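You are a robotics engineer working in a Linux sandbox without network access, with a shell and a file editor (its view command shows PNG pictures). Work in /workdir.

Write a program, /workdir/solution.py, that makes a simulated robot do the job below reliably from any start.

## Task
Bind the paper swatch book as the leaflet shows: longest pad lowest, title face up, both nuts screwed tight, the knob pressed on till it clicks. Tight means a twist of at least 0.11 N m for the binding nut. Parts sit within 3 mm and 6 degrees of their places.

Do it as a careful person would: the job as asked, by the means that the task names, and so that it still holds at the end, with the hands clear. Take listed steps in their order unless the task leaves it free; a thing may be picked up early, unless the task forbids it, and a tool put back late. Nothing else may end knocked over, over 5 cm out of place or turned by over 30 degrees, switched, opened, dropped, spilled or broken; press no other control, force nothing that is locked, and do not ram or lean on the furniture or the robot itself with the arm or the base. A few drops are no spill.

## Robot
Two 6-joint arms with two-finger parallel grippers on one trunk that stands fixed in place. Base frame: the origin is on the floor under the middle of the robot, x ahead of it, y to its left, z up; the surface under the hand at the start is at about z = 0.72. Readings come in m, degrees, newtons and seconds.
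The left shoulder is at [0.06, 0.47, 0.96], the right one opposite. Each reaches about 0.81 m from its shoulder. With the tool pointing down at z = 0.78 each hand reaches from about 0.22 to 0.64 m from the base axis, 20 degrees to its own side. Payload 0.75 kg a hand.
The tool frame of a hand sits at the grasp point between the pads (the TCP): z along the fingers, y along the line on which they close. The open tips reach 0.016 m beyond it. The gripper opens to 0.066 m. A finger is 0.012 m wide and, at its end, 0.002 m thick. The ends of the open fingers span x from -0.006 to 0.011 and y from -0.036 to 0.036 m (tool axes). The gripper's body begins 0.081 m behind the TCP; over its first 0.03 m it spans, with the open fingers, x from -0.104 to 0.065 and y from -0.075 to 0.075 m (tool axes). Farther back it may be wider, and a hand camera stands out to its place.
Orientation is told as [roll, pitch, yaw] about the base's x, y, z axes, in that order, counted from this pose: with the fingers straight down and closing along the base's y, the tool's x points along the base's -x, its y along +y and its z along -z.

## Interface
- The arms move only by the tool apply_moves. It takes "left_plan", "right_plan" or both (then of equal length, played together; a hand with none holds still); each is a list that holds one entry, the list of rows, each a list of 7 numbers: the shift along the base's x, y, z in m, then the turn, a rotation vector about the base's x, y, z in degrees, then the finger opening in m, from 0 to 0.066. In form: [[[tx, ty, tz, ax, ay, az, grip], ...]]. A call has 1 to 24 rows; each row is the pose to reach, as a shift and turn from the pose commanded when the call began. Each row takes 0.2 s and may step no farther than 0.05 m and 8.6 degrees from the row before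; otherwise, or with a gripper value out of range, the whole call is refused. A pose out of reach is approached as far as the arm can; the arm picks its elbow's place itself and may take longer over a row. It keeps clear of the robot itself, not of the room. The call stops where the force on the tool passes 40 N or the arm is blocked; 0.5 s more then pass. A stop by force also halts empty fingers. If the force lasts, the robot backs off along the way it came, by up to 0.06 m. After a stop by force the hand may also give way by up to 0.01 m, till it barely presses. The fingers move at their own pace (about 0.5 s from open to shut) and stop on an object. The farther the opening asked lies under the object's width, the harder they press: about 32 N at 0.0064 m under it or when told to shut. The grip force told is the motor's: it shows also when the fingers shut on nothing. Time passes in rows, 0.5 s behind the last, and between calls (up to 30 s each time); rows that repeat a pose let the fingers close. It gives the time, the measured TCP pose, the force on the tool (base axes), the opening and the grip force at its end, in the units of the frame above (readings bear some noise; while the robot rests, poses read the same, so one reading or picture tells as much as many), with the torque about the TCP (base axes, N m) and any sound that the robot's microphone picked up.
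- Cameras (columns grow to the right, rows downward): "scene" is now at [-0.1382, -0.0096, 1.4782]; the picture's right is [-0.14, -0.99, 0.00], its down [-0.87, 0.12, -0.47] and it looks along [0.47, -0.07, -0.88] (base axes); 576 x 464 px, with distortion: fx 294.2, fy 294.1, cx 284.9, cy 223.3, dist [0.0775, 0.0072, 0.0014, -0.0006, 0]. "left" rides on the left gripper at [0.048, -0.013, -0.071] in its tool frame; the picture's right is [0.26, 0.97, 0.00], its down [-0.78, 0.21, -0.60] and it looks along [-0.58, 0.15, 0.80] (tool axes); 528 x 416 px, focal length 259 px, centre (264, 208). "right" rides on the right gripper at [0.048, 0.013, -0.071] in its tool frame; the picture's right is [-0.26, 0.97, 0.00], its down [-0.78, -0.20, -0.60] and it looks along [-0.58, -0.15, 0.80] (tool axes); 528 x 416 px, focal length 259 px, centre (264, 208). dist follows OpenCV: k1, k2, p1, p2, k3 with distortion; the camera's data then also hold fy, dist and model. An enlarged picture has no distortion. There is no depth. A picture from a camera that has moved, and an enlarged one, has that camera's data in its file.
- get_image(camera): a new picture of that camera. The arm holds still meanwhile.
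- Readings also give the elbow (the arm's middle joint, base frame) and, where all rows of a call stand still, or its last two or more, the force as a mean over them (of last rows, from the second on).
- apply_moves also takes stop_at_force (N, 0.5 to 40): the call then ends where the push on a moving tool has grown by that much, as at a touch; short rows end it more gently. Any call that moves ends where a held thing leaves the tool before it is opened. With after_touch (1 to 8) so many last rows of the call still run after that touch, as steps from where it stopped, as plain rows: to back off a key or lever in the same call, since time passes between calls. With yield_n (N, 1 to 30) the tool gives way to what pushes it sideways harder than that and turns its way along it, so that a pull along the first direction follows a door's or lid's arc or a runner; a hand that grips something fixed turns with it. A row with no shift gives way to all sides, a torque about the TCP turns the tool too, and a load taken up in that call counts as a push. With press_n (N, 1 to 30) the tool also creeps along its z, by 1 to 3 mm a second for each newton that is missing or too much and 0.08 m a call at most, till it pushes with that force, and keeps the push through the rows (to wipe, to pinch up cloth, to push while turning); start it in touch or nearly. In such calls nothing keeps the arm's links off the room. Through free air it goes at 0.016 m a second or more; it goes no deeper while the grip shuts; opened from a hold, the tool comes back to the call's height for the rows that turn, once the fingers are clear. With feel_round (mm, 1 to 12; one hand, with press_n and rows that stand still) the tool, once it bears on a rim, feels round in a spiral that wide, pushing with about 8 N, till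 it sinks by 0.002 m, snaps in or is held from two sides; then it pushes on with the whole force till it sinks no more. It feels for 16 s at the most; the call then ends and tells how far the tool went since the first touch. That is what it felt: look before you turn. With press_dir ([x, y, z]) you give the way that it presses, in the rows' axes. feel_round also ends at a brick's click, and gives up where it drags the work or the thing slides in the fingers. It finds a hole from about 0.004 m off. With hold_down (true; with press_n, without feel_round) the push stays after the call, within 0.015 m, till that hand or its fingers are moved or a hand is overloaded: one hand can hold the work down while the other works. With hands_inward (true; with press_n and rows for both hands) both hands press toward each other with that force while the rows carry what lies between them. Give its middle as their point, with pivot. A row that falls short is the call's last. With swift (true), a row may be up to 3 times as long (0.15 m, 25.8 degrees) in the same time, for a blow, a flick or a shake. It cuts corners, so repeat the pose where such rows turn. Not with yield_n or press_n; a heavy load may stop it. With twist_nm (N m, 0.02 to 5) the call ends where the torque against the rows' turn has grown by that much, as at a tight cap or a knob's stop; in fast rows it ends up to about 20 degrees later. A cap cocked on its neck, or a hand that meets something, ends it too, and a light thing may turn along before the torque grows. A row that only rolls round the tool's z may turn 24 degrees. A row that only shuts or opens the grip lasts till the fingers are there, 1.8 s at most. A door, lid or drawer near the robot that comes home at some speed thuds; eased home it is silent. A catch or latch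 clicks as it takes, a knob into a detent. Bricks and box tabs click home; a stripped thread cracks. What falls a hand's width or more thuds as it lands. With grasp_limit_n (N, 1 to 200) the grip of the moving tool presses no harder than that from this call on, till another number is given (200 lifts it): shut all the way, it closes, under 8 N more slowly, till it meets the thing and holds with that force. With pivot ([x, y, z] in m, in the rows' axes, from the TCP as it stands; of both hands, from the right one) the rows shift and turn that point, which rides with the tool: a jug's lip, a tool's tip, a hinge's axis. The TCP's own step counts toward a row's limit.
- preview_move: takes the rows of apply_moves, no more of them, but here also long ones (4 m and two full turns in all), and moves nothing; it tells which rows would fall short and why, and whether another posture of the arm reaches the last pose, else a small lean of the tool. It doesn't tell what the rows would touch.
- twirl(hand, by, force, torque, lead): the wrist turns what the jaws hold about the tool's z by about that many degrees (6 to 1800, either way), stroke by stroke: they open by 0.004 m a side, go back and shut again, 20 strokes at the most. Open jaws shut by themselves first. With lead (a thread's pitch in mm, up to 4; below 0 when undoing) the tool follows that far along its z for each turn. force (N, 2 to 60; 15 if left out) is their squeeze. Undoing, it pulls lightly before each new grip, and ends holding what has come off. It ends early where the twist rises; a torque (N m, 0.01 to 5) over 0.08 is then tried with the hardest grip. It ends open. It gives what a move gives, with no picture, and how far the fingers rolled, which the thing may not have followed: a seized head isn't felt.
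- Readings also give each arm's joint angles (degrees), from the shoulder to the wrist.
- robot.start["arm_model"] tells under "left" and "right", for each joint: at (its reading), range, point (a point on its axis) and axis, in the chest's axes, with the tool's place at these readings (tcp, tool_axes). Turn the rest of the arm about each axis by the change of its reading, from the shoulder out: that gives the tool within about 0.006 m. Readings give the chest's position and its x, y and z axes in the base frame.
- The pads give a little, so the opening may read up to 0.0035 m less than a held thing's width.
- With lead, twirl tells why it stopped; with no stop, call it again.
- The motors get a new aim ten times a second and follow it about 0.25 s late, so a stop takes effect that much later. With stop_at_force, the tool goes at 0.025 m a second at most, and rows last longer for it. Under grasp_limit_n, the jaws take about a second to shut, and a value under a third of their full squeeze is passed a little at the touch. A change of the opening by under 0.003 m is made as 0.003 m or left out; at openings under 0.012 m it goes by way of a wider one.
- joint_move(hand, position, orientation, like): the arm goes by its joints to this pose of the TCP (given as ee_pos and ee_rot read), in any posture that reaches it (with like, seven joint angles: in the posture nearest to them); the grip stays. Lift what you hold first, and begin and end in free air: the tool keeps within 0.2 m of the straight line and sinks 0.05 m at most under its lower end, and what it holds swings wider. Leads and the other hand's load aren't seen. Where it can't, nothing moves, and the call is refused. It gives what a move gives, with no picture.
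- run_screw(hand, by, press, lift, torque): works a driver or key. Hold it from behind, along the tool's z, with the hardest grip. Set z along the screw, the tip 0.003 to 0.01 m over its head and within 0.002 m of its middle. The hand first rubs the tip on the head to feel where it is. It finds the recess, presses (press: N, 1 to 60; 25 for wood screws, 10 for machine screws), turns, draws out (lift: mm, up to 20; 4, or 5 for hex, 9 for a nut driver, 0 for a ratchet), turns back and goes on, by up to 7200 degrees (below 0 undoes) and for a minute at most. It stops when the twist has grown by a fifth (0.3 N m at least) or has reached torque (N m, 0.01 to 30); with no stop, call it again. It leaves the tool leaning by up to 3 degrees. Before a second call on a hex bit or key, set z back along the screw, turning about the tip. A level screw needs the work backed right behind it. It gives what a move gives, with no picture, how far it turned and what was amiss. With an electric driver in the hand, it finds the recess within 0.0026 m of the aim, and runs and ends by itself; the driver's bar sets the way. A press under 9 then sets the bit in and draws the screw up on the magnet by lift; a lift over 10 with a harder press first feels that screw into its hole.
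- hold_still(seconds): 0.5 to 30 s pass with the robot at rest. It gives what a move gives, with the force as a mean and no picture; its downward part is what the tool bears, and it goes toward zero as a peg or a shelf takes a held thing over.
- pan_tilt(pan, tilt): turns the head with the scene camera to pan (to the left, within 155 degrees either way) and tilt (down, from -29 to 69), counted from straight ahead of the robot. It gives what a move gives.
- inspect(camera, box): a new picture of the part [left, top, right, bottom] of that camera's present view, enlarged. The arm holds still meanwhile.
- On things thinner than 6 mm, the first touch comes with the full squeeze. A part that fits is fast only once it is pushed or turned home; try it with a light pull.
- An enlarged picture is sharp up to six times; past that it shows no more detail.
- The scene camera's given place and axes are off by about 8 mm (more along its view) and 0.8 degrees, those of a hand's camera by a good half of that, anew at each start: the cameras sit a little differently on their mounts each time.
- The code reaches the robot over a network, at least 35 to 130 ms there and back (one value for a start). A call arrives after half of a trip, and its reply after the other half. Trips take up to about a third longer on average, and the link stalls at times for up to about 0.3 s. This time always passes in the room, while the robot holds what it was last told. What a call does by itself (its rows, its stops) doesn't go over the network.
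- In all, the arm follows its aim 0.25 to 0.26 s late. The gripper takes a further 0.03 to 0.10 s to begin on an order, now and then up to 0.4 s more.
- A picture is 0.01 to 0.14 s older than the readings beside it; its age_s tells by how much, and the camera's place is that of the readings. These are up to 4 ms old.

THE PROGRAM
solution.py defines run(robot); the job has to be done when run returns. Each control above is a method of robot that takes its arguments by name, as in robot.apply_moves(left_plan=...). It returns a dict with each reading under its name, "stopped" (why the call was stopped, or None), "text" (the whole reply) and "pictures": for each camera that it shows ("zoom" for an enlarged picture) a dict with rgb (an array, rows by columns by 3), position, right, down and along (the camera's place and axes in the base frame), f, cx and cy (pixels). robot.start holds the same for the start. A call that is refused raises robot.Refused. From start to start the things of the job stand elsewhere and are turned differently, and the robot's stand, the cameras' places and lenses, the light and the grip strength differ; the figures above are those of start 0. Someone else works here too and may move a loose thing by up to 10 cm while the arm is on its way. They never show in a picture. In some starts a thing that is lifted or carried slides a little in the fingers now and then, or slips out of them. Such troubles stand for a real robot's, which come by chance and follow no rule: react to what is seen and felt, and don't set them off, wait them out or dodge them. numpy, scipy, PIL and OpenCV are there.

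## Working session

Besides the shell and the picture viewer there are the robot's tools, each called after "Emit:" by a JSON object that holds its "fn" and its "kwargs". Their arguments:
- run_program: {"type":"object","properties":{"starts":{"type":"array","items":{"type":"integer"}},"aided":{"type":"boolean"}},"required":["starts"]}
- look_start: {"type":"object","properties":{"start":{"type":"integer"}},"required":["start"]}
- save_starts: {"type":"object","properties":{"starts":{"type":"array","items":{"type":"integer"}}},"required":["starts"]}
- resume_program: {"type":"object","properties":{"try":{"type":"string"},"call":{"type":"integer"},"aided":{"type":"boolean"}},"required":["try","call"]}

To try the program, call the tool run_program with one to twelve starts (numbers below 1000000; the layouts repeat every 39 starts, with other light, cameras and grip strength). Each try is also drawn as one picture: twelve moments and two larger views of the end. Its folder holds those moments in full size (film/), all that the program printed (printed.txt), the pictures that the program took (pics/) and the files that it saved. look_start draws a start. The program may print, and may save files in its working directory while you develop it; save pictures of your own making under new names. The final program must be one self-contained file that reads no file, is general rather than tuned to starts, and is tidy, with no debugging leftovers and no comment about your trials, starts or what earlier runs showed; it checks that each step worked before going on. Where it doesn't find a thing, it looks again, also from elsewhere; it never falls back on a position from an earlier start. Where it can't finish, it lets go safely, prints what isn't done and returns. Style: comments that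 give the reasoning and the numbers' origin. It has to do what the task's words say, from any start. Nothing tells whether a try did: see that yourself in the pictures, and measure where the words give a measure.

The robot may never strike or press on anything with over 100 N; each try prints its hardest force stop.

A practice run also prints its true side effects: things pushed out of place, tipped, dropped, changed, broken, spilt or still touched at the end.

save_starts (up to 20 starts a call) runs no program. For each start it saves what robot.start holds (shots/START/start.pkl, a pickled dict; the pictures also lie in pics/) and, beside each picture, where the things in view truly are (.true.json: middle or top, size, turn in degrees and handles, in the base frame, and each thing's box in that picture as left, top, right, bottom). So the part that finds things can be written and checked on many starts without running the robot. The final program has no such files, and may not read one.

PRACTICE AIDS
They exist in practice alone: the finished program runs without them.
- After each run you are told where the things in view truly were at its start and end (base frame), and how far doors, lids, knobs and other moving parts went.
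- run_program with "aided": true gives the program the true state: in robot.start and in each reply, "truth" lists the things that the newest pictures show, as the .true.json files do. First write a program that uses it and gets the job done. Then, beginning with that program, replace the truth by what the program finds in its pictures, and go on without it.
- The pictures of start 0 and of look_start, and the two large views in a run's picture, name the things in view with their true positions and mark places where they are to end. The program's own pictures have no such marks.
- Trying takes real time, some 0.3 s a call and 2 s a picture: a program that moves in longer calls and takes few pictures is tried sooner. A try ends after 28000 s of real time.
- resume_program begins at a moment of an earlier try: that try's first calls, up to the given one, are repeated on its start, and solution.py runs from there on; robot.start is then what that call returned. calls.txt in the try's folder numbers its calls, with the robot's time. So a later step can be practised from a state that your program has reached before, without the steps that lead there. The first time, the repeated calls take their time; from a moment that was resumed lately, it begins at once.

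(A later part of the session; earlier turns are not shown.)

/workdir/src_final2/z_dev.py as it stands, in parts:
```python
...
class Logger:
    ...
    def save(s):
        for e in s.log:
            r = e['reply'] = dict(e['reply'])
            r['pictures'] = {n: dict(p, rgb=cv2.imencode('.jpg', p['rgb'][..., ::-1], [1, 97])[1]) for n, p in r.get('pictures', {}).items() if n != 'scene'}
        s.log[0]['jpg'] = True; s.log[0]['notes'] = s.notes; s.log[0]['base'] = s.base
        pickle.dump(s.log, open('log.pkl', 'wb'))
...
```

View /workdir/runs/066_start934388/film.png

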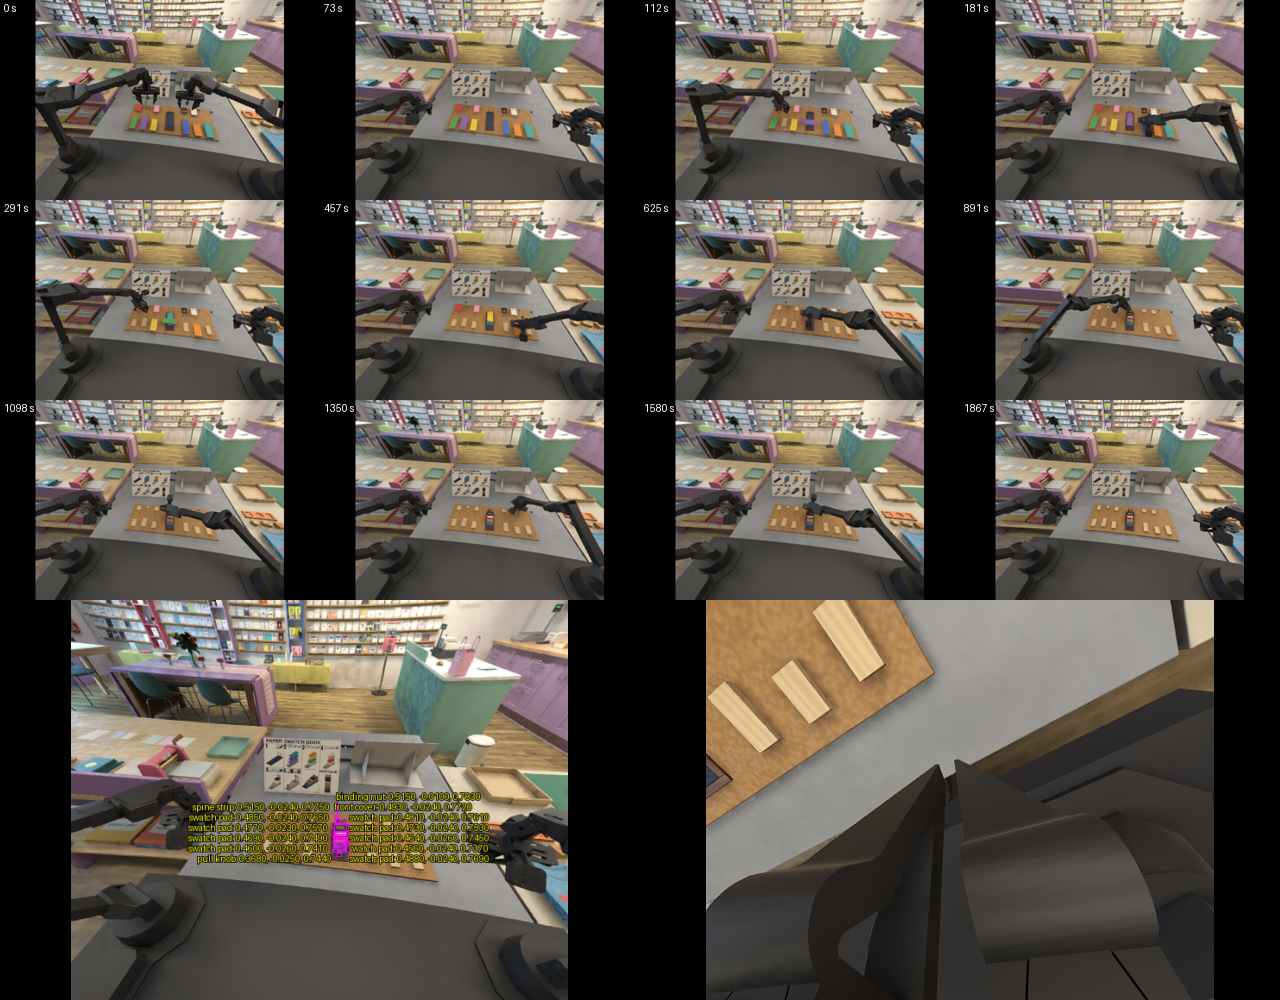

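```bash
cd /workdir && python3 - <<'E'
from PIL import Image, ImageDraw
import glob
W=Image.new('RGB',(4*440,3*346))
L={126900:['1052_right','1054_right','1056_right','1087_right'],191821:['966_right','968_right','971_right','1001_right'],934388:['1082_right','1086_right','1089_right','1120_right']}
for i,s in enumerate(L):
    for j,n in enumerate(L[s]):
        im=Image.open('runs/066_start%d/pics/%s.png'%(s,n)).convert('RGB').resize((440,346),Image.LANCZOS)
        ImageDraw.Draw(im).text((3,3),'%d %s'%(s,n),fill='red')
        W.paste(im,(j*440,i*346))
W.save('v1.png')
E
tail -5 runs/066_start934388/calls.txt | cut -c1-200; tail -2 runs/066_start126900/calls.txt | cut -c1-200;  tail -2 runs/066_start191821/calls.txt | cut -c1-200
```

```text
1065 1852.1 s apply_moves
1066 1853.9 s apply_moves
1067 1859.4 s apply_moves
1068 1864.8 s apply_moves
1069 1867.4 s apply_moves
1037 1774.5 s apply_moves
1038 1779.8 s apply_moves
950 1646.0 s apply_moves
951 1649.6 s apply_moves
```

View /workdir/v1.png

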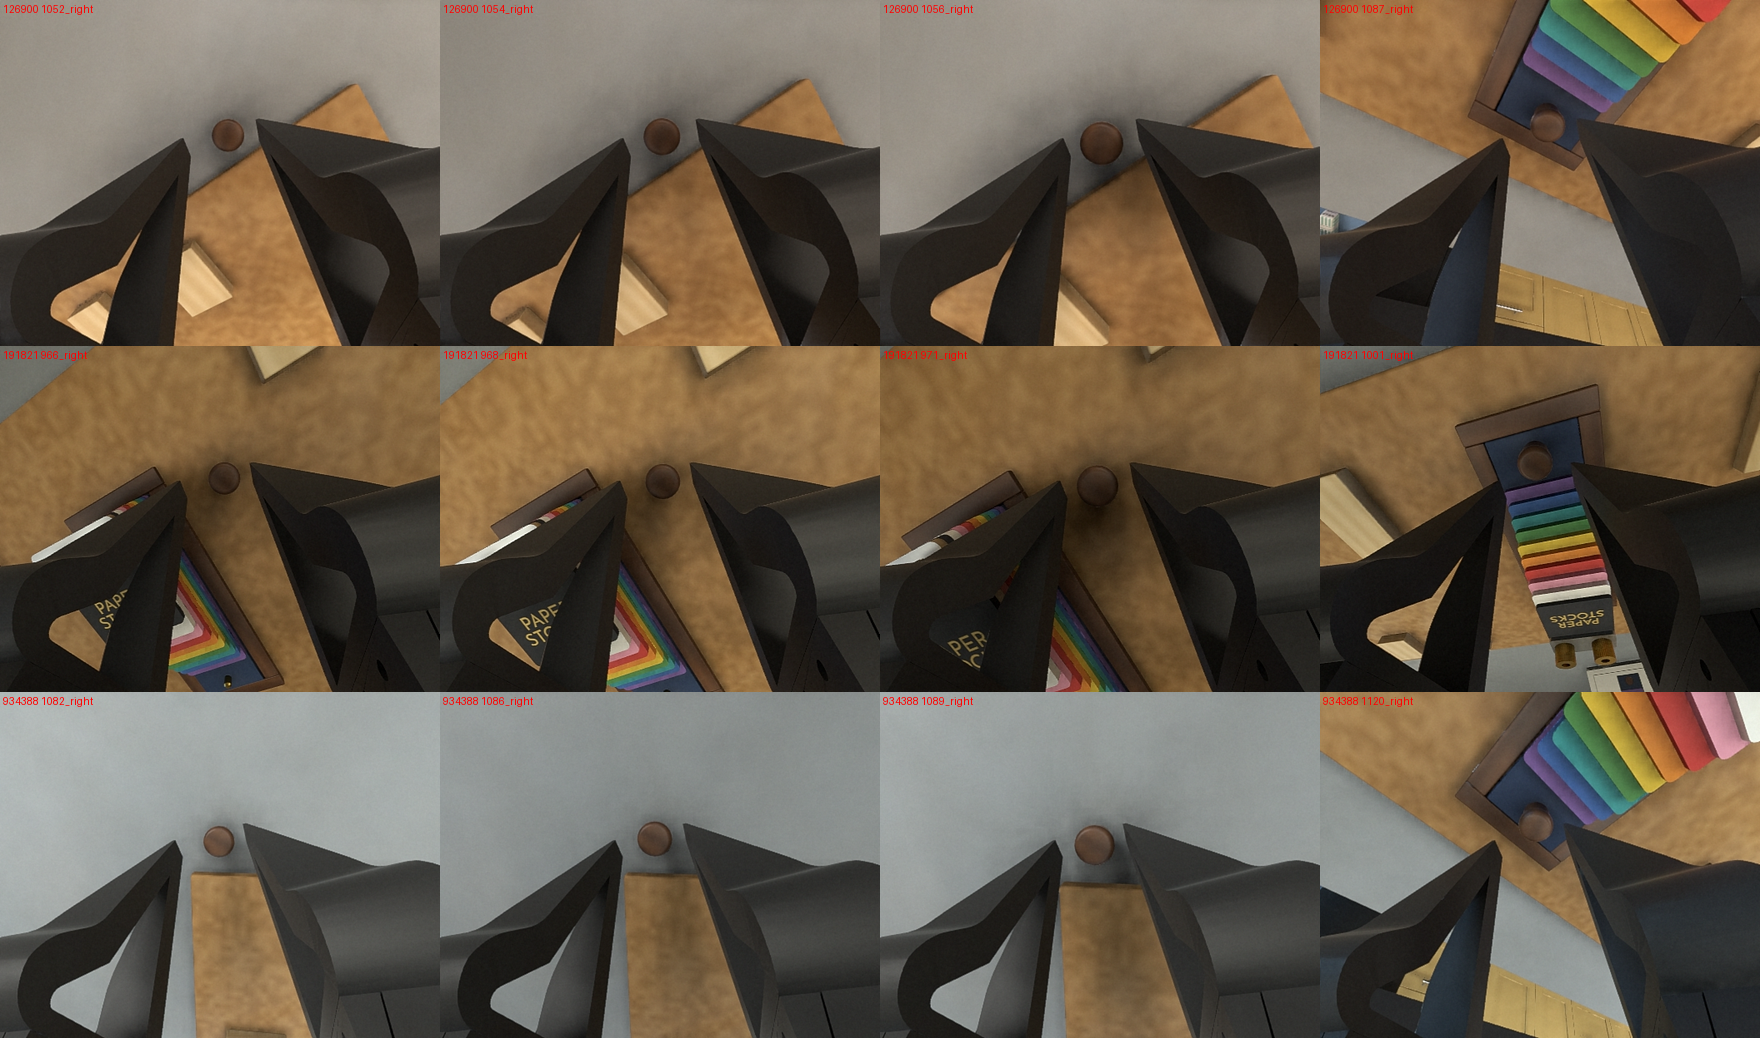

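```bash
cd /workdir && python3 - <<'E'
from PIL import Image
import glob
W=Image.new('RGB',(1600,800))
for i,s in enumerate([126900,934388]):
    f=sorted(glob.glob('runs/066_start%d/film/*.png'%s))[-1]
    im=Image.open(f).convert('RGB').crop((280,180,400,300)).resize((800,800),Image.BICUBIC)
    W.paste(im,(i*800,0))
W.save('v2.png')
E
```

```text
(no output)
```

View /workdir/v2.png

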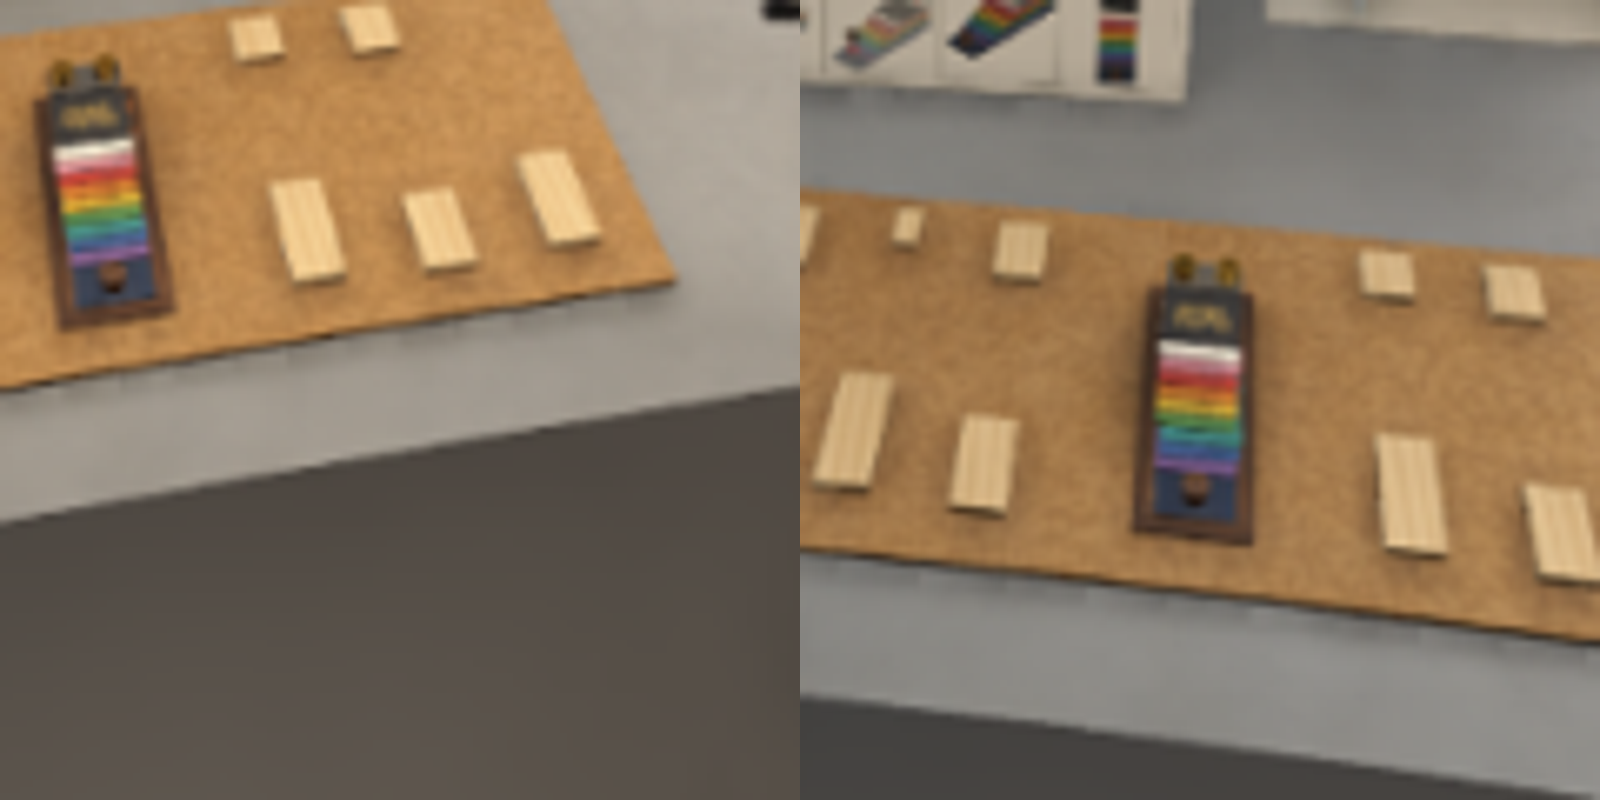

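```bash
cd /workdir && cmp solution.py runs/066_start934388/solution.py && cmp solution.py $(ls -d runs/065_*|head -1)/solution.py && echo "same as tried" && python3 -m py_compile solution.py && grep -nE "open\(|\.save|imwrite|pickle|truth|np\.load|DEBUG|TODO" solution.py; grep -niE "#.*(trial|earlier run|practice|start [0-9])" solution.py; grep -nE "^(import|from) " solution.py; sed -n 1,40p solution.py; for d in runs/065_* runs/066_*; do echo "$(basename $d): $(tail -1 $d/printed.txt)"; done; cat runs/06[56]_*/printed.txt | grep -vE "is down|is bound" | sort | uniq -c
```

```text
same as tried
9:import itertools
10:from collections import namedtuple
11:from contextlib import suppress
13:import cv2
14:import numpy as np
15:from scipy.ndimage import gaussian_filter1d, map_coordinates, maximum_filter
16:from scipy.optimize import least_squares, linear_sum_assignment
17:from scipy.spatial.transform import Rotation
"""Bind the paper swatch book.

The hand cameras survey the kit, and the same pictures calibrate both arms. Whichever hand is best
placed then threads the pads (longest first), the front cover and the spine strip onto the posts,
screws both nuts tight and presses the knob on. A part that no single grip can bring to its seat is
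first ferried to a free spot; one that has been moved or has fallen is looked for and taken anew.
Lengths are in m and angles in radians unless a name or a comment says otherwise.
"""
import itertools
from collections import namedtuple
from contextlib import suppress

import cv2
import numpy as np
from scipy.ndimage import gaussian_filter1d, map_coordinates, maximum_filter
from scipy.optimize import least_squares, linear_sum_assignment
from scipy.spatial.transform import Rotation

MM = 0.001
DEG = np.pi / 180
UP = np.array([0.0, 0.0, 1.0])

# The kit's sizes, measured in hand camera pictures. Where the parts lie is always looked up.
WIDTH = 52 * MM                          # of every sheet
HEAD = 12 * MM                           # from the holes to the sheet's near end
HOLE_Y, HOLE_R = 15 * MM, 3.5 * MM
SHEETS = [("%d mm pad" % n, n * MM, 3.9 * MM) for n in range(142, 77, -8)] + [
    ("front cover", 68 * MM, 3 * MM), ("spine strip", 24 * MM, 3 * MM)]   # in the leaflet's order
TITLE = MM * np.array([(-48, -24), (-18, 18)])           # its span along the cover and across it
BACK_LENGTH, BACK_TOP = 172 * MM, 6 * MM
POST_TOP, POST_R = 57.8 * MM, 2.92 * MM
SHOULDER = 12 * MM                       # under a post's tip, where its thread ends
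THREAD, PITCH = 6.4 * MM, MM             # a nut's way from where the thread takes it to its seat; M6
FREE_RUN = 5.9 * MM                      # the part of that way before it bears on the strip
TIGHT = 0.11                             # N m, from the task
SLIP = 0.0057                            # N m per N of grip: the nut's diameter times the pads' friction
PIN_TOP, PIN_R, PIN_X = 12.5 * MM, 2.9 * MM, -147.6 * MM
JIG_X, JIG_HALF, JIG_TOP = -74 * MM, (98.2 * MM, 38.6 * MM), 4.5 * MM
BOARD_X, BOARD_HALF, BOARD_THICK = -54 * MM, (150 * MM, 370 * MM), 9 * MM
RISER_TOP, RISER_HALF = 10 * MM, 18 * MM   # the block that each sheet starts on, 0.6 of its length
065_start183750: The swatch book is bound.
065_start382628: The swatch book is bound.
065_start392569: The swatch book is bound.
065_start525041: The swatch book is bound.
065_start602523: The swatch book is bound.
065_start603944: The swatch book is bound.
065_start659167: The swatch book is bound.
065_start750368: The swatch book is bound.
065_start824608: The swatch book is bound.
065_start904848: The swatch book is bound.
065_start961569: The swatch book is bound.
065_start967198: The swatch book is bound.
066_start126900: The swatch book is bound.
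066_start177909: The swatch book is bound.
066_start191821: The swatch book is bound.
066_start337601: The swatch book is bound.
066_start435489: The swatch book is bound.
066_start469410: The swatch book is bound.
066_start507835: The swatch book is bound.
066_start705677: The swatch book is bound.
066_start789855: The swatch book is bound.
066_start880045: The swatch book is bound.
066_start88610: The swatch book is bound.
066_start934388: The swatch book is bound.
      1 the 134 mm pad is no longer between the fingers; trying again
      1 the 142 mm pad is no longer between the fingers; trying again
      1 the 78 mm pad is no longer between the fingers; trying again
      1 the fingers closed to 34.2 mm on the front cover; trying again
      1 the first nut is not where it was seen; trying again
      3 the front cover does not seem to lie flat in its place; trying again
      1 the front cover is no longer between the fingers; trying again
      1 the place for the 86 mm pad is not seen; trying again
      1 the right arm was stopped in row 2 (right hand): the held thing left the tool; the commanded pose is now the measured one; trying again
      5 the second nut is not where it was seen; trying again
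      1 the spine strip is no longer between the fingers; trying again
      1 the spine strip is not where it was seen; trying again
```

```bash
cd /workdir && grep -vE "is down|is bound" runs/06[56]_*/printed.txt | sed 's#runs/##; s#/printed.txt##' | cut -c1-130; grep -h "Twist" runs/06[56]_*/printed.txt | awk '{m[NR]=$7; g[NR]=$13} END{a=9;b=0;c=9;d=0;for(i in m){if(m[i]<a)a=m[i];if(m[i]>b)b=m[i];if(g[i]<c)c=g[i];if(g[i]>d)d=g[i]};print NR,a,b,c,d}'
```

```text
065_start602523:the front cover does not seem to lie flat in its place; trying again
065_start603944:the spine strip is no longer between the fingers; trying again
065_start603944:the spine strip is not where it was seen; trying again
065_start659167:the front cover does not seem to lie flat in its place; trying again
065_start750368:the front cover does not seem to lie flat in its place; trying again
065_start750368:the fingers closed to 34.2 mm on the front cover; trying again
065_start824608:the 142 mm pad is no longer between the fingers; trying again
065_start824608:the 134 mm pad is no longer between the fingers; trying again
065_start824608:the right arm was stopped in row 2 (right hand): the held thing left the tool; the commanded pose is now the measu
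065_start967198:the second nut is not where it was seen; trying again
066_start126900:the second nut is not where it was seen; trying again
066_start337601:the 78 mm pad is no longer between the fingers; trying again
066_start337601:the front cover is no longer between the fingers; trying again
066_start337601:the second nut is not where it was seen; trying again
066_start337601:the second nut is not where it was seen; trying again
066_start435489:the first nut is not where it was seen; trying again
066_start789855:the place for the 86 mm pad is not seen; trying again
066_start880045:the second nut is not where it was seen; trying again
48 0.11 0.26 0.12 0.19
```

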